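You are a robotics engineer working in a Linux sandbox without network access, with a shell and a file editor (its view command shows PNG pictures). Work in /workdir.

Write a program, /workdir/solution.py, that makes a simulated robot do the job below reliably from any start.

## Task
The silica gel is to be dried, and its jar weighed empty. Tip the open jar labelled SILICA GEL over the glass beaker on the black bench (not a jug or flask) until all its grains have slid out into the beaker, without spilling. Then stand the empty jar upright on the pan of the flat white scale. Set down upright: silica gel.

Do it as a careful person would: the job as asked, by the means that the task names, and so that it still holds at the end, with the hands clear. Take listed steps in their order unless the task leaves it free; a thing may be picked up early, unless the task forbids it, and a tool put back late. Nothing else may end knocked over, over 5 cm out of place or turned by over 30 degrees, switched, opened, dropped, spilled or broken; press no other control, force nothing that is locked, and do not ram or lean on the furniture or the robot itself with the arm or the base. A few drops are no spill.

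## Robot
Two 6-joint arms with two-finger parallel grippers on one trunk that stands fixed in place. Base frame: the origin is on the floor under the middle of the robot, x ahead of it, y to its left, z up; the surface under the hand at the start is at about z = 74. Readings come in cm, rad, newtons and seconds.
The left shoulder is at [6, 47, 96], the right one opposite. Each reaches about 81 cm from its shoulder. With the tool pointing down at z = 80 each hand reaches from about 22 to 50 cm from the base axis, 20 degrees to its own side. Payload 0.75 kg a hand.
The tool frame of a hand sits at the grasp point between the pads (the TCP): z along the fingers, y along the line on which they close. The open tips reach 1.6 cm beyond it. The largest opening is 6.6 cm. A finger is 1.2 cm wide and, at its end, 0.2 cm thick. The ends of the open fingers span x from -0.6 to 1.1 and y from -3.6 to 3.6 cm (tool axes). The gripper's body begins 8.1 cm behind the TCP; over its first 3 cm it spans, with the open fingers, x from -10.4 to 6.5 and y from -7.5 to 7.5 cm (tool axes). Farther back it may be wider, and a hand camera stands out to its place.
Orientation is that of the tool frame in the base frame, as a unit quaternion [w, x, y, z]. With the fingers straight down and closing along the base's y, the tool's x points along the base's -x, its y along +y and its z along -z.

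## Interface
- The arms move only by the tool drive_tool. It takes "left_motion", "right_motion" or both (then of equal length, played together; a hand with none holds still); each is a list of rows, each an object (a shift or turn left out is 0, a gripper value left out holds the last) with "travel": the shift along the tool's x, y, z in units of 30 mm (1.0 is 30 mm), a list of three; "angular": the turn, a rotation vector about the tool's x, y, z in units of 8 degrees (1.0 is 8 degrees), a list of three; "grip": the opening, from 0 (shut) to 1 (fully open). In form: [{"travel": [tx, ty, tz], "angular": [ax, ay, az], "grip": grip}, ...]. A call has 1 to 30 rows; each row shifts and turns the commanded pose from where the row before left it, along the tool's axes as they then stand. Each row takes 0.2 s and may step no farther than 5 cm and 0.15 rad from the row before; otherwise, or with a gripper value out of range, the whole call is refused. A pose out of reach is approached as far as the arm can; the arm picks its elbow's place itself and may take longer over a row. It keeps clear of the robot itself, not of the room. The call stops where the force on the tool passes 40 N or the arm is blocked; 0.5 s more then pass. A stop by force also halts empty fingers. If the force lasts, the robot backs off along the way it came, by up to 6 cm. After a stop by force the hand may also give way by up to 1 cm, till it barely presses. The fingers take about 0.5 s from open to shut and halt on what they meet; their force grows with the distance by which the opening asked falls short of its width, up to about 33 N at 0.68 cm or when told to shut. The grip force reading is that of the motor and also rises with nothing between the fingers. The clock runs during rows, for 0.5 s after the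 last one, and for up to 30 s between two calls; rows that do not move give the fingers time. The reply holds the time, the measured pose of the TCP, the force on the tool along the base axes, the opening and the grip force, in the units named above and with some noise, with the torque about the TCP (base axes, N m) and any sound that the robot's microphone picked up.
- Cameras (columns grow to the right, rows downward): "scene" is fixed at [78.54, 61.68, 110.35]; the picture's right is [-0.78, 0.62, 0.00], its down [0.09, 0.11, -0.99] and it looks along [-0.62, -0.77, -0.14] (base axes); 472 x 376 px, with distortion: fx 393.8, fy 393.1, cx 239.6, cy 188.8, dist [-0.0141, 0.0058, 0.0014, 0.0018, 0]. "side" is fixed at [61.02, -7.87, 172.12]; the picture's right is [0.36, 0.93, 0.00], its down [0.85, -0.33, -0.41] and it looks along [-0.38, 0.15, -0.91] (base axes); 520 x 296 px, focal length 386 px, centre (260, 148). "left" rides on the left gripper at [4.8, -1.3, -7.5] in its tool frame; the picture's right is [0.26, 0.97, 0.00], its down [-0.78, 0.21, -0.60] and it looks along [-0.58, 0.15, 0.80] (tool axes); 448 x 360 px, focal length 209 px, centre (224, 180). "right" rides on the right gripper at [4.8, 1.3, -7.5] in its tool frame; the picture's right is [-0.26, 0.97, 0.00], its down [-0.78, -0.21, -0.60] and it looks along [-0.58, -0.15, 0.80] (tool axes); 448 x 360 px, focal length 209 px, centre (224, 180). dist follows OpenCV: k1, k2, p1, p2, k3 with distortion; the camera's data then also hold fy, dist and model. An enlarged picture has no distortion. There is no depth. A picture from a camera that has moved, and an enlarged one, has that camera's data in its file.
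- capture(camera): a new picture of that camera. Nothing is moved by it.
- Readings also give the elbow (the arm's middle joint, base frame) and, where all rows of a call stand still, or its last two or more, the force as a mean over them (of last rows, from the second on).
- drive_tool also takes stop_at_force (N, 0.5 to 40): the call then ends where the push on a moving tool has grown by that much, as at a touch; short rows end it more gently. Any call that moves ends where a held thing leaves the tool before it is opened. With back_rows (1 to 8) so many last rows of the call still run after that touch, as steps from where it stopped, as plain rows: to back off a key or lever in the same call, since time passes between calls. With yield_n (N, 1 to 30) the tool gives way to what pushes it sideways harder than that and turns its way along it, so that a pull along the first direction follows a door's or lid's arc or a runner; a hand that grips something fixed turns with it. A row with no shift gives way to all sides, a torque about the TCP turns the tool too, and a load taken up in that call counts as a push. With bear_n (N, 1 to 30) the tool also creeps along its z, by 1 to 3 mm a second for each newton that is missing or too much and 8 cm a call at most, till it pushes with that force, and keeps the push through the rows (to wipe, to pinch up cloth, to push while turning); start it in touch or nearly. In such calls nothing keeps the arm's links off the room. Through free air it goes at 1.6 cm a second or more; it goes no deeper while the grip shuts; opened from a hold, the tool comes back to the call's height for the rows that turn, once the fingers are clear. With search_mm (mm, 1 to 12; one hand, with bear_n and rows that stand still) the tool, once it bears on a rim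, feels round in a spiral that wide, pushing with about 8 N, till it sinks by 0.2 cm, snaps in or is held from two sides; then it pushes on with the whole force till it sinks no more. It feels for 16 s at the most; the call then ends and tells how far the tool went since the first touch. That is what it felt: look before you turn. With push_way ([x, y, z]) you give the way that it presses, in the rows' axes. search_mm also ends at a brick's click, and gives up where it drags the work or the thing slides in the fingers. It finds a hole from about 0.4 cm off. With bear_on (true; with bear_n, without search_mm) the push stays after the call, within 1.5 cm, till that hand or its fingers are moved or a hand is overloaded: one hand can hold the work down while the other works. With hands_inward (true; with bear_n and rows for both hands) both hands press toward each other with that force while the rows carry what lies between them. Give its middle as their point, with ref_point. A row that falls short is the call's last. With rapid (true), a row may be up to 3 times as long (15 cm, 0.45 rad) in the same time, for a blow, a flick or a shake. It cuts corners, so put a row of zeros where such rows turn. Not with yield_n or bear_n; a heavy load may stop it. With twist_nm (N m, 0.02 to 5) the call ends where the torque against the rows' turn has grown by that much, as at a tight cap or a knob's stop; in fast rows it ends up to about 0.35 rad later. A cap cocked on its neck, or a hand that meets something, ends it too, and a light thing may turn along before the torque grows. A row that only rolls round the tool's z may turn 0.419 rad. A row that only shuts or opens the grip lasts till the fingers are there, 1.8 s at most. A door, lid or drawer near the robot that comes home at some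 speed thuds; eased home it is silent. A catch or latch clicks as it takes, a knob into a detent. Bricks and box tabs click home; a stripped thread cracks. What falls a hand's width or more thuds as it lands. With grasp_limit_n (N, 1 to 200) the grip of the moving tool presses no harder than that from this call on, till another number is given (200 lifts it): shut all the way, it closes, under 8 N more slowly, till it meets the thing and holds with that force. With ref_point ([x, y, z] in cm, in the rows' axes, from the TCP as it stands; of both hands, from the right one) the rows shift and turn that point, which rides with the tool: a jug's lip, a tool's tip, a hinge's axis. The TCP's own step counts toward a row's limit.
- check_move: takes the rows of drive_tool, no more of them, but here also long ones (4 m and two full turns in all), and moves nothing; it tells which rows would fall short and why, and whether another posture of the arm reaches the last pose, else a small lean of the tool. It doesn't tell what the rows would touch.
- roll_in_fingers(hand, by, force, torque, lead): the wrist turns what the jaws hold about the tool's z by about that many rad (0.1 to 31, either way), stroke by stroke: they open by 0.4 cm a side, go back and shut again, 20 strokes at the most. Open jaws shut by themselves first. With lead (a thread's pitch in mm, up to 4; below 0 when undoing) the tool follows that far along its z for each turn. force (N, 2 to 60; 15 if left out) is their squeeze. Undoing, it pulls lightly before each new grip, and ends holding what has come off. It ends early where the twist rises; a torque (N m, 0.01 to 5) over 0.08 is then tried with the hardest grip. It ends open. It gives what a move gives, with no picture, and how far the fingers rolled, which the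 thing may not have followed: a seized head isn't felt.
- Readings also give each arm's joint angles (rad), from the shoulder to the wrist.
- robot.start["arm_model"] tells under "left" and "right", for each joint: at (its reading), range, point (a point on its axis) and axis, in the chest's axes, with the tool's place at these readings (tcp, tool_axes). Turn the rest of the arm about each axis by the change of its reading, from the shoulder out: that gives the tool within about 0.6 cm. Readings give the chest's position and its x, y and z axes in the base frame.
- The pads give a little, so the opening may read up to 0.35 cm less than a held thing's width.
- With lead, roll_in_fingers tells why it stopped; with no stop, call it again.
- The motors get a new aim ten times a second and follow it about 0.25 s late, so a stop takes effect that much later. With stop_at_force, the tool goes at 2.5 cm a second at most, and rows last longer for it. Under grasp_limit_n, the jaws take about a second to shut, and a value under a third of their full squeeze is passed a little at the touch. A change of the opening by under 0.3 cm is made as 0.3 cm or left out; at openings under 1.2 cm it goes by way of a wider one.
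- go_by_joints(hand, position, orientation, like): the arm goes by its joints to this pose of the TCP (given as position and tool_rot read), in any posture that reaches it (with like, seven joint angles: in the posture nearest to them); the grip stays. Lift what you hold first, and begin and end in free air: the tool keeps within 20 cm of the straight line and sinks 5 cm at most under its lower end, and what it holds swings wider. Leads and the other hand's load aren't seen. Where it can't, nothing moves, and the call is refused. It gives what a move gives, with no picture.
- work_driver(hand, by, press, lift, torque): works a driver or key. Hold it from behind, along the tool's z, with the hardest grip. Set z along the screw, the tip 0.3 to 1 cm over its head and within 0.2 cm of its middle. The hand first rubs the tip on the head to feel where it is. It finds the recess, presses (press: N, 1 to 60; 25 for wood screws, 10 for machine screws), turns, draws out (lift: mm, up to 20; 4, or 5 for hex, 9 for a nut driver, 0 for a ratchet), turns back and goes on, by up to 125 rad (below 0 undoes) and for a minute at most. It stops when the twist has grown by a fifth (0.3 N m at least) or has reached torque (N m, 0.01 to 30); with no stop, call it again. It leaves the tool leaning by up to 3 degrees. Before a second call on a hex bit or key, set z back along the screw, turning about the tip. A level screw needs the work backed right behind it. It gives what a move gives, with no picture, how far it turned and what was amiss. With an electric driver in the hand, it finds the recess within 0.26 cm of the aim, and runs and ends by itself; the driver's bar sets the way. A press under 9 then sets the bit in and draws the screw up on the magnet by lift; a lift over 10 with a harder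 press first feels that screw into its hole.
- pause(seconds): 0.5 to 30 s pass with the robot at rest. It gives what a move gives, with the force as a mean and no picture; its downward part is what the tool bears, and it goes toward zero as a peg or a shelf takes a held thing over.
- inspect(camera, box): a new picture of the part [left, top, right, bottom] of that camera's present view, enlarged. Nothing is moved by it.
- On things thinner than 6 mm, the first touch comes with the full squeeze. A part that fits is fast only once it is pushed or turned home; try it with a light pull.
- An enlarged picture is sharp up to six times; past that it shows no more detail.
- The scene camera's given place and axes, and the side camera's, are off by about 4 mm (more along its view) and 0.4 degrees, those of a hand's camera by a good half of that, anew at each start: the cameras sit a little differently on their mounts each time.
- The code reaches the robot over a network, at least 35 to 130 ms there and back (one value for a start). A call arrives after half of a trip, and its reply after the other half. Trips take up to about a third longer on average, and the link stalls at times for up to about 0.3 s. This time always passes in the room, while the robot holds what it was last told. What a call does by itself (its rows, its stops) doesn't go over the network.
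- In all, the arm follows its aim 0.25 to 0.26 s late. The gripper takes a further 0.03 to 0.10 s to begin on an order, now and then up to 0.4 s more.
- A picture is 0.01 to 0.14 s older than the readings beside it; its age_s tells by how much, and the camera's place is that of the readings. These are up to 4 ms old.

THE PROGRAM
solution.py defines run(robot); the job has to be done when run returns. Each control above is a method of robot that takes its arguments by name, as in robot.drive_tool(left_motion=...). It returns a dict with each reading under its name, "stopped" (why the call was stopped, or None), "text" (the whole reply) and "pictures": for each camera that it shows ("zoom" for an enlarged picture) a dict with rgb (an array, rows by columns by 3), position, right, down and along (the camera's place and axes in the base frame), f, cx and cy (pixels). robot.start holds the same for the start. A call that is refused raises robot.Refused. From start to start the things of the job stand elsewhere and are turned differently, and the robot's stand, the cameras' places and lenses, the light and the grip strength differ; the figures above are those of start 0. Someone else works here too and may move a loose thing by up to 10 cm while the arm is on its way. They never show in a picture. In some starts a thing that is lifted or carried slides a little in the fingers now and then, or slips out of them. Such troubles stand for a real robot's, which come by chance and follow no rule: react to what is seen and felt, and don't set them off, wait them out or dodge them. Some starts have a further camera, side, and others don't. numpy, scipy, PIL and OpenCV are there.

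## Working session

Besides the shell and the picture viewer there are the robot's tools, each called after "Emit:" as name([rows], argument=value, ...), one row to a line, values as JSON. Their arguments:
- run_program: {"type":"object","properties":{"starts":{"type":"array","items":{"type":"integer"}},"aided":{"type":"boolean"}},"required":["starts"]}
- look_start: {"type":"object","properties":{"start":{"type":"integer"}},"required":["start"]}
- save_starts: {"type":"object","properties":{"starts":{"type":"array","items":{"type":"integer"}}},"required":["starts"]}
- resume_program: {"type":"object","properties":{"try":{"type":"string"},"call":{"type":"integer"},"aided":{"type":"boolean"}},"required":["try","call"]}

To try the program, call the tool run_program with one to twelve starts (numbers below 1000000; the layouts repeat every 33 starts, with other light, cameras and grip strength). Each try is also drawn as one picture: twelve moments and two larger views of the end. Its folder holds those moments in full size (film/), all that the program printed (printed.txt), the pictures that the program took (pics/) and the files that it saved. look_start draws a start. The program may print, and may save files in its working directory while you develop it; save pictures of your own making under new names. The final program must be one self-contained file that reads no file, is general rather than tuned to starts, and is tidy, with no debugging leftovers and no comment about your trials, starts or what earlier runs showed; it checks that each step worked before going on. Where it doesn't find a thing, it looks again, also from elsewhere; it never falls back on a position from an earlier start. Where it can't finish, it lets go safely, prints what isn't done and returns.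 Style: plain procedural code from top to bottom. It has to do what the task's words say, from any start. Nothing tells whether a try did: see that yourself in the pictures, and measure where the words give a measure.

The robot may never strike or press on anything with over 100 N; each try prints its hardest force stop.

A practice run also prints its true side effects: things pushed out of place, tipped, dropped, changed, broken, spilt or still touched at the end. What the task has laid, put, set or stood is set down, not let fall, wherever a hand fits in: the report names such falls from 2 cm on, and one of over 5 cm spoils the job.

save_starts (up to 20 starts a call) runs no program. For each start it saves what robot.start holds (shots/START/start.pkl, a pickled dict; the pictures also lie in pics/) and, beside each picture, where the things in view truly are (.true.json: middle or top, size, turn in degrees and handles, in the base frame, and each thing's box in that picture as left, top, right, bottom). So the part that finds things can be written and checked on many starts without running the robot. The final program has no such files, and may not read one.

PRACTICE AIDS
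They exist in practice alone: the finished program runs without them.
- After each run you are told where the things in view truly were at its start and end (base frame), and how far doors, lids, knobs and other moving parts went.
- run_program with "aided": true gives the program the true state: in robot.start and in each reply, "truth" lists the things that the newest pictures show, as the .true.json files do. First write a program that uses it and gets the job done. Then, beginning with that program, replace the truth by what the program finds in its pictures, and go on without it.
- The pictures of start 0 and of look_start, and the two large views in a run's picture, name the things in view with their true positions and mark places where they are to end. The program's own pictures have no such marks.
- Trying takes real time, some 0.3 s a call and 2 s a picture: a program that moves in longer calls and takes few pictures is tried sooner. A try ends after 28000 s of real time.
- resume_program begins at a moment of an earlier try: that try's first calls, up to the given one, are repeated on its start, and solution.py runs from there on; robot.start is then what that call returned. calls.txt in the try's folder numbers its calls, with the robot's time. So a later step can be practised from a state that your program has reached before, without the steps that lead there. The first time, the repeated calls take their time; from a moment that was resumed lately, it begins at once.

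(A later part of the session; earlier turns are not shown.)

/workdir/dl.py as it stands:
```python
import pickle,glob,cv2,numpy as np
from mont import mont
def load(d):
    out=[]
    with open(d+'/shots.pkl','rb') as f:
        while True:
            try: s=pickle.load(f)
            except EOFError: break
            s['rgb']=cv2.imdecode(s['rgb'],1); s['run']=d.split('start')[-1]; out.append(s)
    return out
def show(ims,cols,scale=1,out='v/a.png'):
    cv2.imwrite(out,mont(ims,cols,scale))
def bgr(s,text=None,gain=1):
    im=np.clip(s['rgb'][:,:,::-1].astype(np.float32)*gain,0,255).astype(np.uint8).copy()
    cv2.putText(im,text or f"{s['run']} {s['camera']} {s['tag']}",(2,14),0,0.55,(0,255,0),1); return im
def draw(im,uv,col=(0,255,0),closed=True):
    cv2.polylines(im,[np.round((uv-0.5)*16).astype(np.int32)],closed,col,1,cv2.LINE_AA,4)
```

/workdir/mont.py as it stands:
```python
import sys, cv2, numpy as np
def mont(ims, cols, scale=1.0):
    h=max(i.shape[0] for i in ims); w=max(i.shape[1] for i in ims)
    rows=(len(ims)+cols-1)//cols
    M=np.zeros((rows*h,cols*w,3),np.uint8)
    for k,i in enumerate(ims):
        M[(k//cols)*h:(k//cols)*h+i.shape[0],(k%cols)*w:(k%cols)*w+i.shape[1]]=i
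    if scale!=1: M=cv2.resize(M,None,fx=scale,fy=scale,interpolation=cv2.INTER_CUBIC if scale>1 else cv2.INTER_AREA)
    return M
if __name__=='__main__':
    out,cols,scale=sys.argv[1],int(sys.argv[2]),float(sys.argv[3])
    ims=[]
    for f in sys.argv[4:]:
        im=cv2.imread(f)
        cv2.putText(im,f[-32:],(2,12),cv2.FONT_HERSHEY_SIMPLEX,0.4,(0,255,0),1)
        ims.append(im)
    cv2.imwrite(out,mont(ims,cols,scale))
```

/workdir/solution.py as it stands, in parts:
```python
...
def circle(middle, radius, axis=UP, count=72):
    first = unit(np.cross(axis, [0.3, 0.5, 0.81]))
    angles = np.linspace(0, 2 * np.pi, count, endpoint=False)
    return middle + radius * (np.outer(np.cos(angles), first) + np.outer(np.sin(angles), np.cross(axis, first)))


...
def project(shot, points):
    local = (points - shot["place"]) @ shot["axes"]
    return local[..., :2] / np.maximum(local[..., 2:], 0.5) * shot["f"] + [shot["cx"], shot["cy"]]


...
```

```bash
cd /workdir; cat > lg.sh <<'E'
# compact log: drop the per-camera lines
grep -v -E "^ *[0-9.]+     (left|right|side|scene) " runs/$1/log.txt | sed -e "s/'name': 'silica gel jar', //; s/'size': \[6.0, 6.0, 9.3\], //; s/np.float64//g" | cut -c1-${2:-170}
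E
sh lg.sh 014_start7 | head -150
```

```text
  4.4 scale [ 35. -17.] 0.0 0.87 true [35.5, -17.0, 74.9]
  4.4   = jar 4 [51.99 -8.22 78.65] tilt 0 ERR [-0.21  0.08  0.05] tilt 0
  4.4   = beaker 4 [48.88 28.4  78.75] tilt 0 ERR [-0.02 -0.    0.05] tilt 0
  4.4 scale [ 35.  -16.5] 0.0 0.8 true [35.5, -17.0, 74.9]
 14.2   = jar 3 [51.87 -8.19 78.65] tilt 0 ERR [-0.33  0.11  0.05] tilt 0
 14.2   = beaker 4 [48.82 28.41 78.75] tilt 0 ERR [-0.08  0.01  0.05] tilt 0
 18.7   = jar 4 [51.9  -8.37 78.65] tilt 0 ERR [-0.3  -0.07  0.05] tilt 0
 18.7   = beaker 2 [48.9  28.28 78.75] tilt 0 ERR [-0.   -0.12  0.05] tilt 0
 18.7 grip left [ 26. -25.] 1.84 False offsets [-1.27  0.39 -0.68  3.27  1.33 -6.37]
 25.2 way in (6.0, 10.0) [ 0.06  0.04 -0.1 ] [ 0.71  0.78  1.35 -1.6  -0.54  1.36] [5.8, -4.4, -2.9]
 25.2   = jar 4 [51.85 -8.48 78.65] tilt 0 ERR [-0.35 -0.18  0.05] tilt 0
 25.2   = beaker 2 [48.83 28.24 78.75] tilt 0 ERR [-0.07 -0.16  0.05] tilt 0
 28.2 way in (4.5, 6.5) [ 0.01  0.01 -0.03] [ 0.73  0.89  1.26 -1.53 -0.52  1.29] [-11.8, 12.0, 6.6]
 28.2   = jar 1 [51.89 -8.52 78.65] tilt 0 ERR [-0.31 -0.22  0.05] tilt 0
 28.2   = beaker 2 [48.86 28.22 78.75] tilt 0 ERR [-0.04 -0.18  0.05] tilt 0
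 30.9 way in (3.3, 1.5) [0.05 0.02 0.12] [ 0.74  1.03  1.15 -1.47 -0.53  1.23] [-10.6, 11.0, 8.7]
 33.7 way in (0.0, 0.0) [ 0.08 -0.14  0.1 ] [ 0.77  1.19  0.88 -1.66 -0.52  1.45] [-1.5, 1.7, -2.7]
 35.2 gap 5.7 {'centre': [52.0, -8.4, 78.7], 'yaw': 86.0, 'tilt': 0, 'foot_top_z': [74.0, 83.4]}
 37.9   = held 3 [51.65 -8.4  88.88] tilt 1 ERR [-0.25 -0.3   0.18] tilt 2 in hand [-3.27 -0.03 -1.65] [27.4 -0.3]
 37.9   = beaker 3 [48.86 28.18 78.75] tilt 0 ERR [-0.04 -0.22  0.05] tilt 0
 37.9   = held 3 [51.6  -8.38 88.93] tilt 1 ERR [-0.3  -0.28  0.23] tilt 2 in hand [-3.36 -0.04 -1.72] [28.03 -0.28]
 37.9 goal (array([52., -6., 74.]), {'pitch': (0.48916888812560705), 'swerve': (-0.0), 'foot': array([ 3.44, -0.  ,  1.89]), 'merit': 1.7})
 37.9 refused it found no way there; nothing moved
 61.6   = held 4 [51.69 -6.08 82.22] tilt 1 ERR [-0.21 -0.28  0.12] tilt 1 in hand [-3.18 -0.05 -1.83] [29.17 -0.06]
 64.8   = held 4 [51.89 -5.88 80.29] tilt 2 ERR [-0.31 -0.28  0.09] tilt 2 in hand [-3.05 -0.08 -1.79] [28.61  0.14]
 67.2 down 0.4 [-0.04  0.04 -0.17] [-11.7, 15.3, 9.0] {'centre': [52.2, -5.7, 78.7], 'yaw': 115.0, 'tilt': 1, 'foot_top_z': [74.0, 83.4]}
 68.2 down -0.2 [ 0.12 -0.13  0.5 ] [-12.7, 15.5, 11.0] {'centre': [52.4, -5.9, 78.7], 'yaw': 116.0, 'tilt': 0, 'foot_top_z': [74.0, 83.3]}
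 69.2 down -0.8 [ 0.18 -0.39  1.1 ] [-11.4, 14.3, 12.4] {'centre': [52.5, -6.0, 78.7], 'yaw': 116.0, 'tilt': 0, 'foot_top_z': [74.0, 83.3]}
 71.4 open [ 0.18 -0.14 -0.  ] {'centre': [52.6, -6.2, 78.6], 'yaw': 116.0, 'tilt': 0, 'foot_top_z': [74.0, 83.3]}
 76.0 left {'centre': [52.6, -6.2, 78.6], 'yaw': 116.0, 'tilt': 0, 'foot_top_z': [74.0, 83.3]}
 78.3   = jar 4 [52.29 -6.52 78.65] tilt 0 ERR [-0.31 -0.32  0.05] tilt 0
 78.3   = beaker 4 [48.91 28.12 78.75] tilt 0 ERR [ 0.01 -0.28  0.05] tilt 0
 78.3 scale [ 35. -17.] 0.0 0.76 true [35.5, -17.0, 74.9]
 82.6   = jar 4 [52.3  -6.51 78.65] tilt 0 ERR [-0.3  -0.31  0.05] tilt 0
 82.6   = beaker 2 [48.91 28.13 78.75] tilt 0 ERR [ 0.01 -0.27  0.05] tilt 0
 82.6 grip left [26. -0.] 1.92 False offsets [-1.09  0.24 -0.16  3.34  0.53 -6.53]
 88.3 way in (6.0, 10.0) [-0.03  0.14 -0.17] [ 0.88  0.67  1.58 -0.05 -0.23  0.1 ] [-11.2, 13.8, 3.8]
 88.3   = jar 4 [52.31 -6.5  78.65] tilt 0 ERR [-0.29 -0.3   0.05] tilt 0
 88.3   = beaker 2 [48.91 28.13 78.75] tilt 0 ERR [ 0.01 -0.27  0.05] tilt 0
 91.7 way in (4.5, 6.5) [-0.03 -0.08 -0.14] [ 0.88  0.78  1.49 -0.07 -0.26  0.12] [-10.7, 11.4, 7.1]
 91.7   = jar 1 [52.31 -6.5  78.65] tilt 0 ERR [-0.29 -0.3   0.05] tilt 0
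 91.7   = beaker 2 [48.92 28.13 78.75] tilt 0 ERR [ 0.02 -0.27  0.05] tilt 0
 94.4 way in (3.3, 1.5) [-0.08 -0.06  0.04] [ 0.88  0.93  1.4  -0.07 -0.3   0.12] [-11.2, 11.8, 8.5]
 97.2 way in (0.0, 0.0) [ 0.05 -0.19  0.16] [ 0.88  1.06  1.17 -0.07 -0.21  0.12] [-9.7, 9.5, 1.2]
 98.7 gap 5.7 {'centre': [52.5, -6.3, 78.8], 'yaw': 115.0, 'tilt': 0, 'foot_top_z': [74.1, 83.4]}
101.5   t 101.5 stopped in row 9 (left hand): the held thing left the tool; the commanded pose is now the measured one ['stopped in row 9 (left hand): the held thing left
105.1   = jar 4 [52.88 -7.99 78.65] tilt 0 ERR [-0.22 -0.29  0.05] tilt 0
105.1   = beaker 4 [48.94 28.14 78.75] tilt 0 ERR [ 0.04 -0.26  0.05] tilt 0
105.1 scale [ 35. -17.] 0.0 0.76 true [35.5, -17.0, 74.9]
109.8   = jar 4 [52.9  -7.99 78.65] tilt 0 ERR [-0.2  -0.29  0.05] tilt 0
109.8   = beaker 2 [48.95 28.14 78.75] tilt 0 ERR [ 0.05 -0.26  0.05] tilt 0
109.8 grip left [ 32. -25.] 1.69 False offsets [-1.1   0.22 -0.18  3.29  0.6  -6.48]
116.2 way in (6.0, 10.0) [-0.01 -0.04  0.09] [ 0.71  0.78  1.26 -1.93 -0.52  1.68] [2.9, -1.3, 5.2]
116.2   = jar 4 [52.9  -7.99 78.65] tilt 0 ERR [-0.2  -0.29  0.05] tilt 0
116.2   = beaker 2 [48.94 28.14 78.75] tilt 0 ERR [ 0.04 -0.26  0.05] tilt 0
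118.8 way in (4.5, 6.5) [ 0.01  0.08 -0.05] [ 0.72  0.89  1.2  -1.88 -0.49  1.63] [-13.8, 12.2, 6.1]
118.8   = jar 1 [52.91 -8.   78.65] tilt 0 ERR [-0.19 -0.3   0.05] tilt 0
118.8   = beaker 2 [48.95 28.13 78.75] tilt 0 ERR [ 0.05 -0.27  0.05] tilt 0
122.3 way in (3.3, 1.5) [-0.1   0.27 -0.64] [ 0.73  1.04  1.1  -1.79 -0.49  1.53] [9.6, -7.8, -5.0]
122.3 way in (0.0, 0.0) [0. 0. 0.] [ 0.73  1.04  1.1  -1.79 -0.49  1.53] [9.6, -7.8, -5.0]
130.0   = jar 4 [52.9  -8.   78.65] tilt 0 ERR [-0.2  -0.3   0.05] tilt 0
130.0   = beaker 4 [48.95 28.14 78.75] tilt 0 ERR [ 0.05 -0.26  0.05] tilt 0
130.0 scale [ 35. -17.] 0.0 0.76 true [35.5, -17.0, 74.9]
134.2   = jar 4 [52.9  -8.   78.65] tilt 0 ERR [-0.2  -0.3   0.05] tilt 0
134.2   = beaker 2 [48.94 28.13 78.75] tilt 0 ERR [ 0.04 -0.27  0.05] tilt 0
134.2 grip left [ 26. -15.] 1.76 False offsets [-1.11  0.21 -0.24  3.28  0.69 -6.35]
140.1 way in (6.0, 10.0) [ 0.05 -0.01  0.08] [ 0.76  0.74  1.43 -1.3  -0.36  1.17] [1.7, -3.1, 5.3]
140.1   = jar 4 [52.9  -8.01 78.65] tilt 0 ERR [-0.2  -0.31  0.05] tilt 0
140.1   = beaker 2 [48.93 28.13 78.75] tilt 0 ERR [ 0.03 -0.27  0.05] tilt 0
143.8 way in (4.5, 6.5) [-0.17  0.05 -0.4 ] [ 0.78  0.85  1.35 -1.23 -0.36  1.09] [1.8, -1.2, 3.7]
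143.8   = jar 1 [52.91 -8.02 78.65] tilt 0 ERR [-0.19 -0.32  0.05] tilt 0
143.8   = beaker 2 [48.94 28.13 78.75] tilt 0 ERR [ 0.04 -0.27  0.05] tilt 0
146.3 way in (3.3, 1.5) [0.07 0.04 0.05] [ 0.78  0.99  1.24 -1.12 -0.38  0.98] [-10.6, 12.7, 9.3]
148.8 way in (0.0, 0.0) [0.13 0.01 0.11] [ 0.8   1.14  0.99 -1.39 -0.33  1.27] [-11.1, 12.8, 11.3]
150.3 gap 5.78 {'centre': [53.3, -7.6, 78.7], 'yaw': 119.0, 'tilt': 0, 'foot_top_z': [74.0, 83.3]}
153.2   = held 3 [52.54 -7.91 88.15] tilt 1 ERR [-0.16 -0.31  0.15] tilt 1 in hand [-3.08 -0.01 -1.62] [26.86 -0.25]
153.2   = beaker 2 [48.94 28.13 78.75] tilt 0 ERR [ 0.04 -0.27  0.05] tilt 0
153.2   = held 3 [52.54 -7.94 88.28] tilt 1 ERR [-0.16 -0.34  0.28] tilt 1 in hand [-3.22 -0.02 -1.68] [27.08 -0.48]
153.2 goal (array([52., -6., 74.]), {'pitch': (0.4725505341283374), 'swerve': (-0.0), 'foot': array([3.64, 0.04, 1.83]), 'merit': 1.7})
153.2 refused it found no way there; nothing moved
176.3   = held 4 [51.99 -6.06 82.41] tilt 1 ERR [-0.21 -0.36  0.11] tilt 0 in hand [-3.39 -0.04 -1.71] [28.77 -0.25]
179.7   = held 4 [52.02 -5.93 80.52] tilt 1 ERR [-0.18 -0.33  0.02] tilt 2 in hand [-3.28 -0.02 -1.69] [28.04 -0.28]
182.6 down 0.4 [0.09 0.11 0.08] [-10.7, 15.7, 7.8] {'centre': [52.3, -5.6, 79.1], 'yaw': 134.0, 'tilt': 1, 'foot_top_z': [74.4, 83.8]}
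183.6 down -0.2 [0.13 0.06 0.27] [-11.1, 14.4, 8.5] {'centre': [52.4, -5.6, 78.7], 'yaw': 134.0, 'tilt': 1, 'foot_top_z': [74.0, 83.4]}
184.6 down -0.8 [ 0.3  -0.11  0.91] [-11.9, 14.8, 11.1] {'centre': [52.5, -5.8, 78.7], 'yaw': 134.0, 'tilt': 1, 'foot_top_z': [74.0, 83.4]}
186.5 open [ 0.07 -0.06 -0.06] {'centre': [52.5, -5.8, 78.6], 'yaw': 134.0, 'tilt': 0, 'foot_top_z': [74.0, 83.3]}
191.1 left {'centre': [52.5, -5.8, 78.6], 'yaw': 134.0, 'tilt': 0, 'foot_top_z': [74.0, 83.3]}
193.4   = jar 4 [52.28 -6.17 78.65] tilt 0 ERR [-0.22 -0.37  0.05] tilt 0
193.4   = beaker 4 [48.96 28.12 78.75] tilt 0 ERR [ 0.06 -0.28  0.05] tilt 0
193.4 scale [ 35.  -17.5] 0.0 0.76 true [35.5, -17.0, 74.9]
197.8   = jar 4 [52.29 -6.17 78.65] tilt 0 ERR [-0.21 -0.37  0.05] tilt 0
197.8   = beaker 2 [48.96 28.13 78.75] tilt 0 ERR [ 0.06 -0.27  0.05] tilt 0
197.8 grip left [26. -0.] 1.92 False offsets [-1.06  0.32 -0.35  3.34  0.71 -6.41]
202.5 way in (6.0, 10.0) [-0.07  0.02 -0.02] [ 0.87  0.66  1.6  -0.07 -0.24  0.12] [0.4, -4.5, 5.5]
202.5   = jar 4 [52.3  -6.16 78.65] tilt 0 ERR [-0.2  -0.36  0.05] tilt 0
202.5   = beaker 2 [48.96 28.13 78.75] tilt 0 ERR [ 0.06 -0.27  0.05] tilt 0
205.3 way in (4.5, 6.5) [ 0.15 -0.01 -0.  ] [ 0.87  0.78  1.51 -0.06 -0.27  0.1 ] [-9.4, 12.6, 7.1]
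205.3   = jar 1 [52.3  -6.17 78.65] tilt 0 ERR [-0.2  -0.37  0.05] tilt 0
205.3   = beaker 2 [48.97 28.13 78.75] tilt 0 ERR [ 0.07 -0.27  0.05] tilt 0
208.0 way in (3.3, 1.5) [-0.01  0.06  0.07] [ 0.87  0.92  1.42 -0.07 -0.32  0.08] [-10.9, 11.5, 8.4]
209.6 way in (0.0, 0.0) [0.04 0.05 0.05] [ 0.87  1.04  1.2  -0.04 -0.23  0.04] [-12.9, 16.6, 7.6]
211.1 gap 5.81 {'centre': [52.5, -5.9, 78.7], 'yaw': 134.0, 'tilt': 0, 'foot_top_z': [74.0, 83.3]}
214.3   = held 3 [52.23 -6.03 88.63] tilt 1 ERR [-0.17 -0.33  0.13] tilt 1 in hand [-3.25  0.04 -1.67] [27.84  1.09]
214.3   = beaker 2 [48.96 28.13 78.75] tilt 0 ERR [ 0.06 -0.27  0.05] tilt 0
214.3   = held 3 [52.24 -6.11 88.74] tilt 1 ERR [-0.16 -0.41  0.24] tilt 1 in hand [-3.41  0.04 -1.72] [28.6   1.52]
214.3 goal (array([52., -6., 74.]), {'pitch': (0.49913369531538787), 'swerve': (-0.0), 'foot': array([ 3.34, -0.16,  1.97]), 'merit': 1.7})
234.5   = held 4 [52.19 -5.68 82.06] tilt 2 ERR [-0.21 -0.38  0.06] tilt 3 in hand [-3.34  0.08 -1.67] [28.5   1.91]
236.8   = held 4 [52.25 -5.82 80.61] tilt 3 ERR [-0.15 -0.42  0.01] tilt 3 in hand [-3.37  0.08 -1.66] [28.59  1.91]
239.3 down 0.4 [ 0.01 -0.02 -0.09] [-11.7, 16.6, 7.3] {'centre': [52.4, -5.5, 79.0], 'yaw': 135.0, 'tilt': 3, 'foot_top_z': [74.2, 83.8]}
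240.3 down -0.2 [ 0.11 -0.12  0.39] [-10.7, 15.5, 9.8] {'centre': [52.5, -5.6, 78.7], 'yaw': 135.0, 'tilt': 2, 'foot_top_z': [73.9, 83.5]}
241.3 down -0.8 [ 0.24 -0.25  0.94] [-11.4, 16.1, 11.7] {'centre': [52.6, -5.7, 78.7], 'yaw': 135.0, 'tilt': 2, 'foot_top_z': [74.0, 83.5]}
243.3 open [ 0.1  -0.11 -0.03] {'centre': [52.5, -5.9, 78.6], 'yaw': 135.0, 'tilt': 0, 'foot_top_z': [74.0, 83.3]}
247.9 left {'centre': [52.5, -5.9, 78.6], 'yaw': 135.0, 'tilt': 0, 'foot_top_z': [74.0, 83.3]}
250.2   = jar 4 [52.3  -6.22 78.65] tilt 0 ERR [-0.2  -0.32  0.05] tilt 0
250.2   = beaker 4 [48.97 28.1  78.75] tilt 0 ERR [ 0.07 -0.3   0.05] tilt 0
250.2 scale [ 35.  -17.5] 0.0 0.76 true [35.5, -17.0, 74.9]
254.6   = jar 4 [52.31 -6.23 78.65] tilt 0 ERR [-0.19 -0.33  0.05] tilt 0
254.6   = beaker 2 [48.97 28.11 78.75] tilt 0 ERR [ 0.07 -0.29  0.05] tilt 0
254.6 grip left [26. -0.] 1.92 False offsets [-1.08  0.4  -0.48  3.35  0.84 -6.29]
259.6 way in (6.0, 10.0) [-0.12 -0.06 -0.02] [ 0.87  0.66  1.59 -0.08 -0.23  0.14] [0.0, -3.9, 5.2]
259.6   = jar 4 [52.31 -6.23 78.65] tilt 0 ERR [-0.19 -0.33  0.05] tilt 0
259.6   = beaker 2 [48.96 28.1  78.75] tilt 0 ERR [ 0.06 -0.3   0.05] tilt 0
262.5 way in (4.5, 6.5) [-0.03  0.06 -0.01] [ 0.87  0.77  1.51 -0.04 -0.27  0.09] [-9.1, 12.5, 6.8]
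262.5   = jar 1 [52.31 -6.24 78.65] tilt 0 ERR [-0.19 -0.34  0.05] tilt 0
262.5   = beaker 2 [48.97 28.11 78.75] tilt 0 ERR [ 0.07 -0.29  0.05] tilt 0
266.2 way in (3.3, 1.5) [-0.09 -0.04 -0.29] [ 0.87  0.93  1.41 -0.06 -0.32  0.09] [3.3, -6.5, -2.6]
268.6 way in (0.0, 0.0) [-0.03 -0.09 -0.05] [ 0.87  1.05  1.19 -0.06 -0.22  0.09] [-12.9, 13.8, 8.9]
270.1 gap 5.78 {'centre': [52.5, -5.9, 78.7], 'yaw': 134.0, 'tilt': 0, 'foot_top_z': [74.0, 83.3]}
273.1   = held 4 [52.1  -5.93 88.15] tilt 1 ERR [-0.1  -0.33  0.15] tilt 2 in hand [-3.33 -0.01 -1.75] [27.39  0.89]
273.1   = beaker 2 [48.97 28.1  78.75] tilt 0 ERR [ 0.07 -0.3   0.05] tilt 0
273.1   = held 4 [52.11 -5.97 88.26] tilt 1 ERR [-0.09 -0.37  0.26] tilt 2 in hand [-3.48  0.   -1.8 ] [28.01  0.99]
273.1 goal (array([52., -6., 74.]), {'pitch': (0.4887874773362976), 'swerve': (-0.0), 'foot': array([ 3.31, -0.13,  1.81]), 'merit': 1.7})
293.6   = held 4 [52.05 -5.91 82.23] tilt 2 ERR [-0.15 -0.51  0.03] tilt 2 in hand [-3.34  0.07 -1.67] [28.16  1.24]
296.7   = held 4 [52.12 -5.85 80.58] tilt 1 ERR [-0.18 -0.45  0.08] tilt 2 in hand [-3.46  0.1  -1.71] [27.96  1.12]
299.3 down 0.4 [0.07 0.1  0.02] [-7.4, 9.2, 7.2] {'centre': [52.4, -5.4, 79.1], 'yaw': 135.0, 'tilt': 1, 'foot_top_z': [74.3, 83.8]}
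300.3 down -0.2 [0.14 0.02 0.37] [-11.4, 15.1, 8.8] {'centre': [52.4, -5.5, 78.7], 'yaw': 135.0, 'tilt': 1, 'foot_top_z': [74.0, 83.4]}
301.2 down -0.8 [ 0.3  -0.13  0.96] [-11.2, 13.4, 13.1] {'centre': [52.5, -5.6, 78.7], 'yaw': 135.0, 'tilt': 1, 'foot_top_z': [74.0, 83.4]}
303.3 open [ 0.28  0.04 -0.01] {'centre': [52.6, -5.7, 78.6], 'yaw': 134.0, 'tilt': 0, 'foot_top_z': [74.0, 83.3]}
307.9 left {'centre': [52.6, -5.7, 78.6], 'yaw': 134.0, 'tilt': 0, 'foot_top_z': [74.0, 83.3]}
310.3   = jar 4 [52.36 -6.09 78.65] tilt 0 ERR [-0.24 -0.39  0.05] tilt 0
310.3   = beaker 4 [48.97 28.08 78.75] tilt 0 ERR [ 0.07 -0.32  0.05] tilt 0
310.3 scale [ 35.  -17.5] 0.0 0.76 true [35.5, -17.0, 74.9]
314.6   = jar 4 [52.37 -6.09 78.65] tilt 0 ERR [-0.23 -0.39  0.05] tilt 0
314.6   = beaker 2 [48.97 28.09 78.75] tilt 0 ERR [ 0.07 -0.31  0.05] tilt 0
314.6 grip left [26. -0.] 1.92 False offsets [-1.07  0.45 -0.55  3.36  0.86 -6.22]
319.5 way in (6.0, 10.0) [-0.05 -0.04  0.07] [ 0.87  0.65  1.6  -0.05 -0.25  0.13] [3.3, -3.7, 6.0]
319.5   = jar 4 [52.37 -6.1  78.65] tilt 0 ERR [-0.23 -0.4   0.05] tilt 0
319.5   = beaker 2 [48.97 28.08 78.75] tilt 0 ERR [ 0.07 -0.32  0.05] tilt 0
323.0 way in (4.5, 6.5) [ 0.08 -0.15  0.14] [ 0.87  0.77  1.51 -0.07 -0.27  0.1 ] [-5.4, 8.1, -2.5]
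323.0   = jar 1 [52.38 -6.1  78.65] tilt 0 ERR [-0.22 -0.4   0.05] tilt 0
```

```bash
cd /workdir; cat > lg.sh <<'E'
# compact log: drop the per-camera lines
grep -v -E "^ *[0-9.]+     (left|right|side|scene) " runs/$1/log.txt | sed -E -e "s/'name': 'silica gel jar', //; s/'size': \[6.0, 6.0, 9.3\], //; s/np.float64//g; s/ tilt 0 ERR/ ERR/; s/ +/ /g; s/'//g; s/ 0.05\] tilt 0/]/" | cut -c1-${2:-150}
E
sh lg.sh 014_start23 | grep -v "= beaker\|scale" | head -90; sh lg.sh 014_start23 | grep "= beaker" | awk '{print $1,$4,$5,$6,$9,$10,$11}' | tr '\n' ';'
```

```text
 4.4 = jar 4 [47.24 6.68 78.65] ERR [0.54 0.08]
 11.5 = jar 3 [47.34 6.8 78.65] ERR [0.64 0.2]
 15.9 = jar 3 [47.21 6.73 78.65] ERR [0.51 0.13]
 15.9 grip right [26. 0.] 3.92 True offsets [-1.34 0.04 0.03 3.09 -0.38 2.78]
 21.0 way in (6.0, 10.0) [ 0.03 -0.05 0.02] [ 0.94 0.59 1.73 -0.05 -0.29 -0.03] [1.8, 2.5, 5.2]
 21.0 = jar 4 [47.2 6.73 78.65] ERR [0.5 0.13]
 23.4 way in (4.5, 6.5) [ 0.01 -0.11 0.02] [ 0.94 0.7 1.66 -0.04 -0.33 -0.04] [-8.0, -10.1, 5.8]
 23.4 = jar 1 [47.18 6.71 78.65] ERR [0.48 0.11]
 27.2 way in (3.3, 1.5) [-0.01 0.09 -0.15] [ 0.94 0.86 1.56 -0.05 -0.4 -0.07] [10.9, 12.8, -9.3]
 29.7 way in (0.0, 0.0) [-0.09 0.15 -0.04] [ 0.94 0.97 1.37 -0.07 -0.31 -0.04] [-9.9, -14.5, 7.3]
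 31.2 gap 5.71 {centre: [46.7, 6.6, 78.6], yaw: 148.0, tilt: 0, foot_top_z: [74.0, 83.3]}
 34.6 = held 3 [47.04 6.59 90.16] ERR [0.44 0.09 0.06] tilt 0 in hand [-2.83 -0.02 -1.55] [26.25 0.26]
 47.6 tip 0.6 True [ 0.06 -0.13 0.21] [1.11 1.16 0.66 0.03 0.03 1.59] room 1.22
 47.6 = held - [42.08 22.22 90.19] tilt 91 ERR [ 0.58 0.22 -0.11] tilt 91 in hand [-2.83 -0.02 -1.55] [26.25 0.25]
 47.6 LOOSEN held
 47.6 = held 1 [41.68 22.11 90.19] tilt 92 ERR [ 0.18 0.11 -0.11] tilt 91 in hand [-2.61 -0.12 -1.72] [24.29 0.41]
 59.7 tip 0.6 True [0.05 0.04 0.2 ] [ 0.61 0.38 2.16 -0.06 -0.71 1.69] room 2.55
 59.7 = held - [ 49.72 -17.31 91.69] tilt 92 ERR [ 0.42 0.59 -0.01] tilt 92 in hand [-2.64 -0.12 -1.7 ] [24.28 0.41]
 61.1 = held 1 [ 49.69 -17.51 90.02] tilt 92 ERR [ 0.49 0.39 -0.08] tilt 92 in hand [-2.72 -0.06 -1.74] [25.68 0.31]
 71.9 tip 0.6 True [-0.15 -0.15 -1.07] [ 1.1 1.14 0.69 -0.03 0.04 1.66] room 2.56
 71.9 = held - [42.66 21.45 90.41] tilt 92 ERR [ 0.16 0.35 -0.09] tilt 91 in hand [-2.72 -0.07 -1.75] [25.68 0.31]
 73.4 = held 2 [43.01 21.4 90.11] tilt 94 ERR [ 0.41 0. -0.19] tilt 92 in hand [-2.74 -0.02 -1.74] [22.17 -0.22]
 84.8 tip 0.6 True [0.06 0.11 0.27] [ 0.62 0.39 2.16 -0.06 -0.72 1.7 ] room 2.39
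 84.8 = held - [ 49.7 -17.39 91.77] tilt 94 ERR [ 0.4 0.21 -0.03] tilt 92 in hand [-2.74 -0.02 -1.74] [22.21 -0.22]
 87.0 = held 1 [ 49.82 -17.35 90.06] tilt 94 ERR [0.42 0.35 0.06] tilt 92 in hand [-2.61 -0.01 -1.78] [23.84 -0.08]
 98.2 tip 0.6 True [ 0.1 -0.19 -0.76] [ 1.1 1.12 0.71 -0.04 0.01 1.68] room 2.38
 98.2 = held - [42.89 21.12 90.74] tilt 94 ERR [ 0.49 0.22 -0.06] tilt 94 in hand [-2.6 -0.01 -1.78] [23.84 -0.08]
107.4 tip 0.0 True [-0.12 -0.01 -1.58] [ 0.99 0.99 0.83 -0.05 0.2 -0.06] room 2.38
107.4 = held - [48.79 14.71 91.78] tilt 2 ERR [ 0.39 0.21 -0.22] tilt 3 in hand [-2.6 -0.01 -1.78] [23.84 -0.08]
107.4 = held 3 [48.83 14.9 92.32] tilt 2 ERR [0.43 0.4 0.32] tilt 3 in hand [-2.92 -0.08 -1.91] [26.52 -0.53]
110.6 = held 3 [41.07 19.49 92.09] tilt 4 ERR [0.37 0.49 0.29] tilt 3 in hand [-3.22 -0.1 -2.09] [29. -0.32]
110.6 goal (array([36., 14., 74.]), {pitch: (0.5060725731562903), swerve: (0.0), foot: array([ 3.52, -0.06, 1.64]), merit: 1.7})
116.3 = held 3 [35.8 13.81 82.44] tilt 1 ERR [0.3 0.51 0.14] tilt 2 in hand [-3.34 -0.14 -2.02] [29.41 -0.25]
119.2 = held 3 [36.14 14.1 80.74] tilt 2 ERR [0.34 0.5 0.14] tilt 4 in hand [-3.59 -0.1 -1.94] [30.69 0.35]
121.5 down 0.4 [ 0.05 -0.01 -0.09] [-5.8, -14.6, 7.3] {centre: [35.8, 13.4, 78.9], yaw: 165.0, tilt: 4, foot_top_z: [74.0, 83.8]}
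122.5 down -0.2 [0.14 0.18 0.47] [-6.7, -15.2, 9.6] {centre: [35.8, 13.6, 78.8], yaw: 165.0, tilt: 4, foot_top_z: [73.9, 83.7]}
123.5 down -0.8 [0.25 0.38 1.04] [-6.1, -14.7, 10.1] {centre: [35.9, 13.8, 78.8], yaw: 165.0, tilt: 3, foot_top_z: [73.9, 83.6]}
125.6 open [ 0.03 0.17 -0.06] {centre: [35.7, 13.9, 78.6], yaw: 165.0, tilt: 0, foot_top_z: [74.0, 83.3]}
130.2 left {centre: [35.7, 13.9, 78.6], yaw: 165.0, tilt: 0, foot_top_z: [74.0, 83.3]}
132.6 = jar 3 [35.81 14.31 78.65] ERR [0.11 0.41]
136.5 = jar 3 [35.86 14.21 78.65] ERR [0.16 0.31]
136.5 grip right [26. 0.] 3.92 True offsets [-1.09 -0.19 -0.22 3.21 0.34 3.85]
141.5 way in (6.0, 10.0) [-0.01 0.04 -0.12] [ 1.14 0.61 1.71 -0.04 -0.29 -0.07] [1.6, 2.6, 4.6]
141.5 = jar 4 [35.85 14.31 78.65] ERR [0.15 0.41]
144.0 way in (4.5, 6.5) [-0.02 -0.02 -0.04] [ 1.14 0.72 1.63 -0.04 -0.31 -0.07] [-5.2, -12.0, 5.3]
144.0 = jar 1 [35.85 14.3 78.65] ERR [0.15 0.4]
146.6 way in (3.3, 1.5) [0.04 0.05 0.05] [ 1.14 0.87 1.54 -0.06 -0.39 -0.05] [-5.8, -11.2, 7.1]
149.0 way in (0.0, 0.0) [0.2 0.06 0.19] [ 1.13 0.99 1.33 -0.06 -0.3 -0.07] [-5.7, -15.2, 8.0]
150.4 gap 5.71 {centre: [35.8, 13.9, 78.7], yaw: 165.0, tilt: 0, foot_top_z: [74.0, 83.3]}
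153.4 = held 3 [35.86 14.04 88.2 ] tilt 1 ERR [0.26 0.54 0.1 ] tilt 2 in hand [-3.14 0. -1.56] [28.67 0.34]
166.6 tip 0.61 True [ 0.03 -0.08 -0.12] [ 1.1 1.15 0.66 -0.03 0.03 1.65] room 1.43
166.6 = held - [42.89 21.79 89.87] tilt 90 ERR [ 0.59 -0.01 -0.53] tilt 92 in hand [-3.14 0. -1.56] [28.67 0.34]
166.6 = held 2 [42.58 21.74 90.04] tilt 93 ERR [ 0.28 -0.06 -0.36] tilt 92 in hand [-2.89 0.01 -1.52] [22.88 -0.14]
178.0 tip 0.61 True [-0.22 -0.03 -1.09] [ 0.63 0.41 2.17 -0.05 -0.73 1.74] room 2.5
178.0 = held - [ 49.07 -17.2 90.43] tilt 96 ERR [-0.03 0.1 -0.17] tilt 96 in hand [-2.89 0.01 -1.52] [22.91 -0.14]
179.7 = held 1 [ 49.35 -17.25 89.83] tilt 94 ERR [ 0.15 0.15 -0.17] tilt 95 in hand [-2.96 0. -1.52] [25. -0.3]
184.3 tip 0.72 True [-0.05 0.06 0.09] [ 0.6 0.46 2.17 -0.05 -0.88 2.04] room 1.22
184.3 = held - [ 50.01 -18.2 89.97] tilt 112 ERR [ 0.21 0.1 -0.23] tilt 112 in hand [-2.97 0. -1.52] [25. -0.3]
184.3 = held 1 [ 50.04 -18.23 89.92] tilt 112 ERR [ 0.24 0.07 -0.28] tilt 112 in hand [-3.02 -0.03 -1.51] [25.24 -0.47]
188.4 tip 0.84 True [ 0.05 -0.13 -0.06] [ 0.57 0.5 2.19 -0.05 -1.02 2.37] room 1.58
188.4 = held - [ 50.62 -19.79 90.16] tilt 130 ERR [ 0.12 0.01 -0.34] tilt 131 in hand [-3.02 -0.03 -1.51] [25.24 -0.47]
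188.4 = held 1 [ 50.61 -19.71 90.29] tilt 131 ERR [ 0.11 0.09 -0.21] tilt 131 in hand [-2.89 -0.01 -1.46] [24.54 -0.65]
193.5 tip 1.0 True [ 0.09 -0.08 0.11] [ 0.53 0.56 2.23 -0.05 -1.24 2.85] room 1.04
193.5 = held - [ 50.79 -22.01 90.78] tilt 154 ERR [ 0.19 0.19 -0.22] tilt 154 in hand [-2.89 -0.01 -1.46] [24.54 -0.65]
193.5 = held 0 [ 50.79 -22.01 90.78] tilt 154 ERR [ 0.19 0.19 -0.22] tilt 154 in hand [-2.89 -0.01 -1.46] [24.54 -0.65]
196.2 tip 1.0 True [-0.07 -0.1 0.08] [ 0.53 0.55 2.23 -0.05 -1.24 2.86] room 1.04
196.2 = held - [ 50.63 -22.03 90.75] tilt 154 ERR [0.13 0.17 0.05] tilt 156 in hand [-2.89 -0.01 -1.46] [24.54 -0.65]
207.4 tip 0.0 True [ 0.07 -0.04 0.48] [ 0.45 0.21 2.21 -0.05 -0.43 -0.07] room 2.29
207.4 = held - [ 51.56 -26.01 93.82] tilt 1 ERR [ 0.06 0.19 -0.28] tilt 2 in hand [-2.89 -0.01 -1.46] [24.54 -0.65]
207.4 = held 3 [ 51.55 -25.98 94.12] tilt 2 ERR [0.05 0.22 0.02] tilt 2 in hand [-2.95 0.01 -1.48] [21.44 0.05]
210.4 = held 3 [ 48.75 -20.9 94.09] tilt 3 ERR [ 0.05 0.3 -0.01] tilt 2 in hand [-2.92 0.01 -1.45] [20.41 -0.24]
210.4 goal (array([ 32.3, -16.5, 75.8]), {pitch: (0.40863249901946735), swerve: (0.2617993877991494), foot: array([4.3 , 0.05, 1.23]), merit: (1.25910
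216.8 = held 3 [ 32.25 -16.31 84.49] tilt 3 ERR [ 0.05 0.29 -0.01] tilt 2 in hand [-2.79 0.01 -1.46] [20.01 -0.26]
218.8 = held 3 [ 32.34 -16.34 82.41] tilt 2 ERR [0.14 0.36 0.01] tilt 2 in hand [-2.66 0. -1.43] [20.38 0.54]
221.2 down 0.4 [ 0.09 -0.22 -0.1 ] [-4.1, -5.2, 9.3] {centre: [32.3, -16.7, 80.8], yaw: 168.0, tilt: 3, foot_top_z: [76.0, 85.7]}
222.1 down -0.2 [ 0.16 -0.04 0.18] [-4.2, -5.3, 11.5] {centre: [32.4, -16.6, 80.5], yaw: 168.0, tilt: 2, foot_top_z: [75.7, 85.3]}
223.1 down -0.8 [0.28 0.2 0.78] [-5.5, -6.2, 16.4] {centre: [32.5, -16.4, 80.5], yaw: 168.0, tilt: 1, foot_top_z: [75.7, 85.2]}
225.4 open [ 0.23 0.16 -0.01] {centre: [32.5, -16.3, 80.4], yaw: 168.0, tilt: 0, foot_top_z: [75.8, 85.1]}
229.8 left {centre: [32.5, -16.3, 80.4], yaw: 168.0, tilt: 0, foot_top_z: [75.8, 85.1]}
232.8 = jar 3 [ 32.57 -15.83 80.45] ERR [0.07 0.47]
232.8 offsets [ 3.4 -2.65 -0.23 -4.63 1.16 5.17 -0.91 -0.21 -0.18 3.1 -0.1 2.94]
4.4 4 [45.32 17.45 [ 0.62 -0.05];11.5 4 [45.38 17.59 [0.68 0.09] ;15.9 3 [45.28 17.54 [0.58 0.04] ;21.0 3 [45.27 17.54 [0.57 0.04] ;23.4 3 [45.26 17.53 [0.56 0.03] ;34.6 3 [45.23 17.55 [0.53 0.05] ;47.6 0 [45.19 17.62 [0.49 0.12] ;47.6 2 [ 50.35 ERR [ 5.65;61.1 0 [ 50.38 ERR [ 4.88;61.1 1 [ 47.41 ERR [ 1.91;61.1 3 [45.99 16.81 [0.49 0.21] ;73.4 0 [46.04 16.81 [0.54 0.21] ;73.4 2 [ 50.49 ERR [ 4.99;87.0 0 [ 50.49 ERR [ 4.99;87.0 1 [ 46.94 ERR [ 1.44;87.0 0 [ 51.74 ERR [ 6.24;87.0 3 [46.06 16.64 [0.56 0.24] ;132.6 4 [45.84 16.89 [0.34 0.49] ;136.5 4 [45.81 16.9 [0.31 0.5] ;141.5 3 [45.8 16.92 [0.3 0.52] ;144.0 3 [45.81 16.91 [0.31 0.51] ;153.4 3 [45.8 16.91 [0.3 0.51] ;166.6 0 [45.84 16.96 [0.34 0.56] ;166.6 2 [ 50.09 ERR [ 4.59;179.7 1 [ 50. ERR [ 1.2;232.8 2 [ 50.18 ERR [ 1.38;
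```

View /workdir/runs/014_start23/film.png

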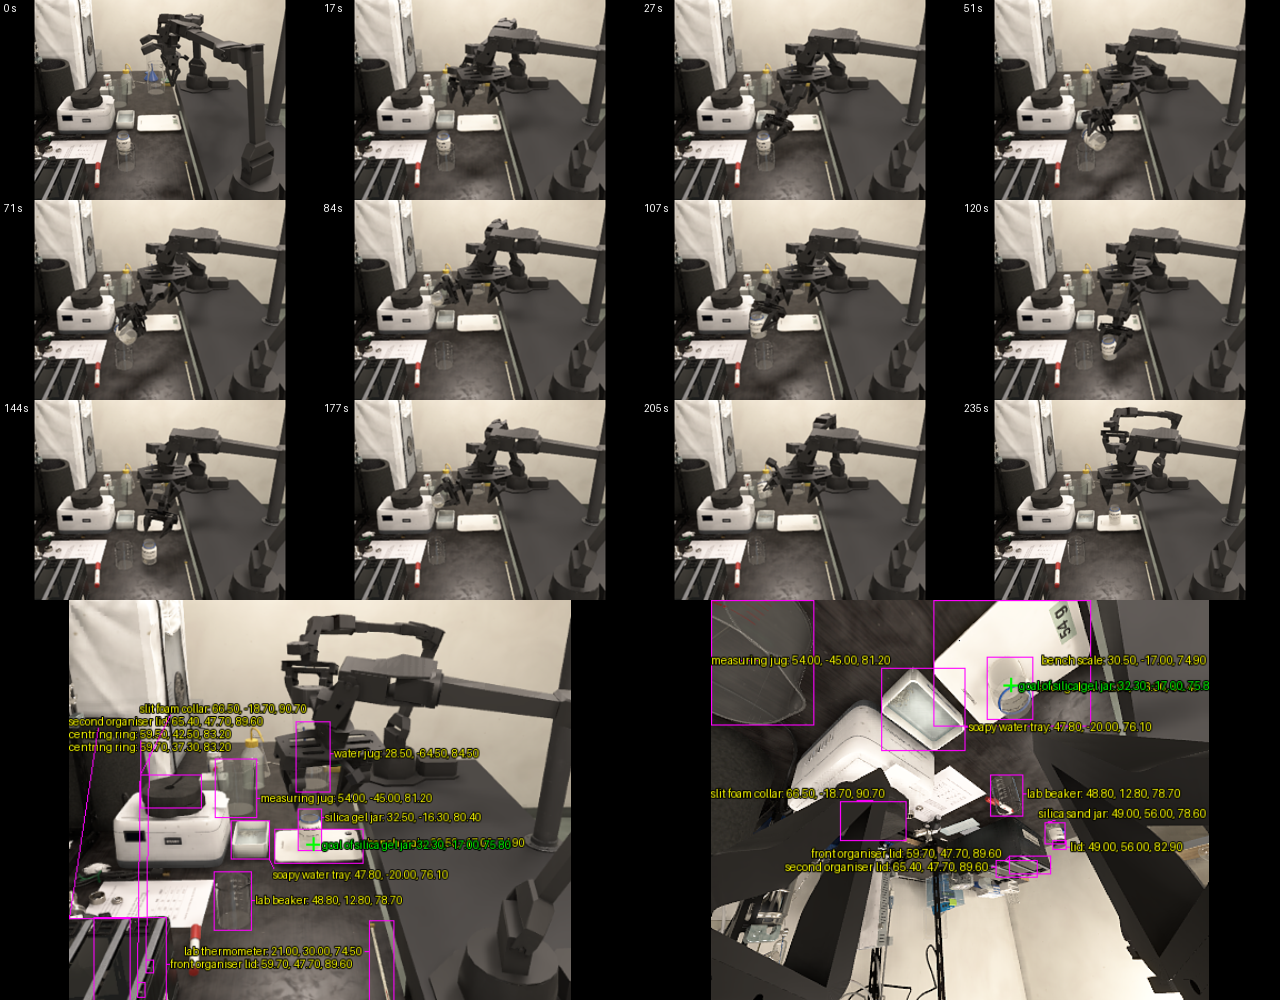

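```bash
cd /workdir; grep -E "^ *47.6" runs/014_start23/log.txt | cut -c1-120; cat > t.py <<'E'
from dl import *
import importlib.util,sys
sp=importlib.util.spec_from_file_location('sol','solution.py'); M=importlib.util.module_from_spec(sp); sp.loader.exec_module(M)
S=load('runs/014_start23')
ims=[]
for s in S:
    if abs(s['t']-47.6)<0.1 and s['tag']=='beaker' and (s['across']<5 or s['found'][2]>0.48):
        im=bgr(s,f"{s['camera']} {s['found'][2]:.2f} {s['across']:.1f}",1.3)
        draw(im,M.project(s,M.circle(s['found'][0],3.45,s['found'][1])))
        ims.append(cv2.resize(im,(320,256)))
show(ims,4)
E
python3 t.py
```

```text
 47.6 tip 0.6 True [ 0.06 -0.13  0.21] [1.11 1.16 0.66 0.03 0.03 1.59] room 1.22
 47.6   = held - [42.08 22.22 90.19] tilt 91 ERR [ 0.58  0.22 -0.11] tilt 91 in hand [-2.83 -0.02 -1.55] [26.25  0.25]
 47.6     side held nothing -0.24 3.91 2.47
 47.6     left held nothing -0.43 3.82 2.5
 47.6     LOOSEN held
 47.6     right held fit 0.95 surprise 3.81 [43.49 19.62 89.86]
 47.6     scene held fit 0.88 surprise 34.2 [44.55 12.91 85.97]
 47.6   = held 1 [41.68 22.11 90.19] tilt 92 ERR [ 0.18  0.11 -0.11] tilt 91 in hand [-2.61 -0.12 -1.72] [24.29  0.41]
 47.6     side beaker nothing 0.45 2.74 1.34
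 47.6     scene beaker nothing 0.4 2.5 0.73
 47.6     right beaker nothing 0.35 2.53 1.18
 47.6     left beaker nothing 0.34 2.5 0.67
 47.6   = beaker 0 [45.19 17.62 78.75] tilt 0 ERR [0.49 0.12 0.05] tilt 0
 47.6     side beaker nothing 0.41 16.0 1.34
 47.6     scene beaker nothing 0.37 16.0 0.73
 47.6     right beaker nothing 0.35 16.0 1.18
 47.6     left beaker nothing 0.5 16.0 0.67
 47.6     side beaker nothing 0.39 16.0 1.34
 47.6     scene beaker nothing 0.46 16.0 0.74
 47.6     right beaker nothing 0.31 16.0 1.18
 47.6     left beaker nothing 0.49 16.0 0.64
 47.6     side beaker nothing 0.43 16.0 1.36
 47.6     side beaker nothing 0.41 8.19 1.4
 47.6     left beaker fit 0.69 surprise 6.54 [ 46.95 -20.18  85.51]
 47.6     scene beaker fit 0.67 surprise 21.54 [ 51.24 -26.84  81.61]
 47.6   = beaker 2 [ 50.35 -23.04  78.75] tilt 0 ERR [  5.65 -40.54   0.05] tilt 0
```

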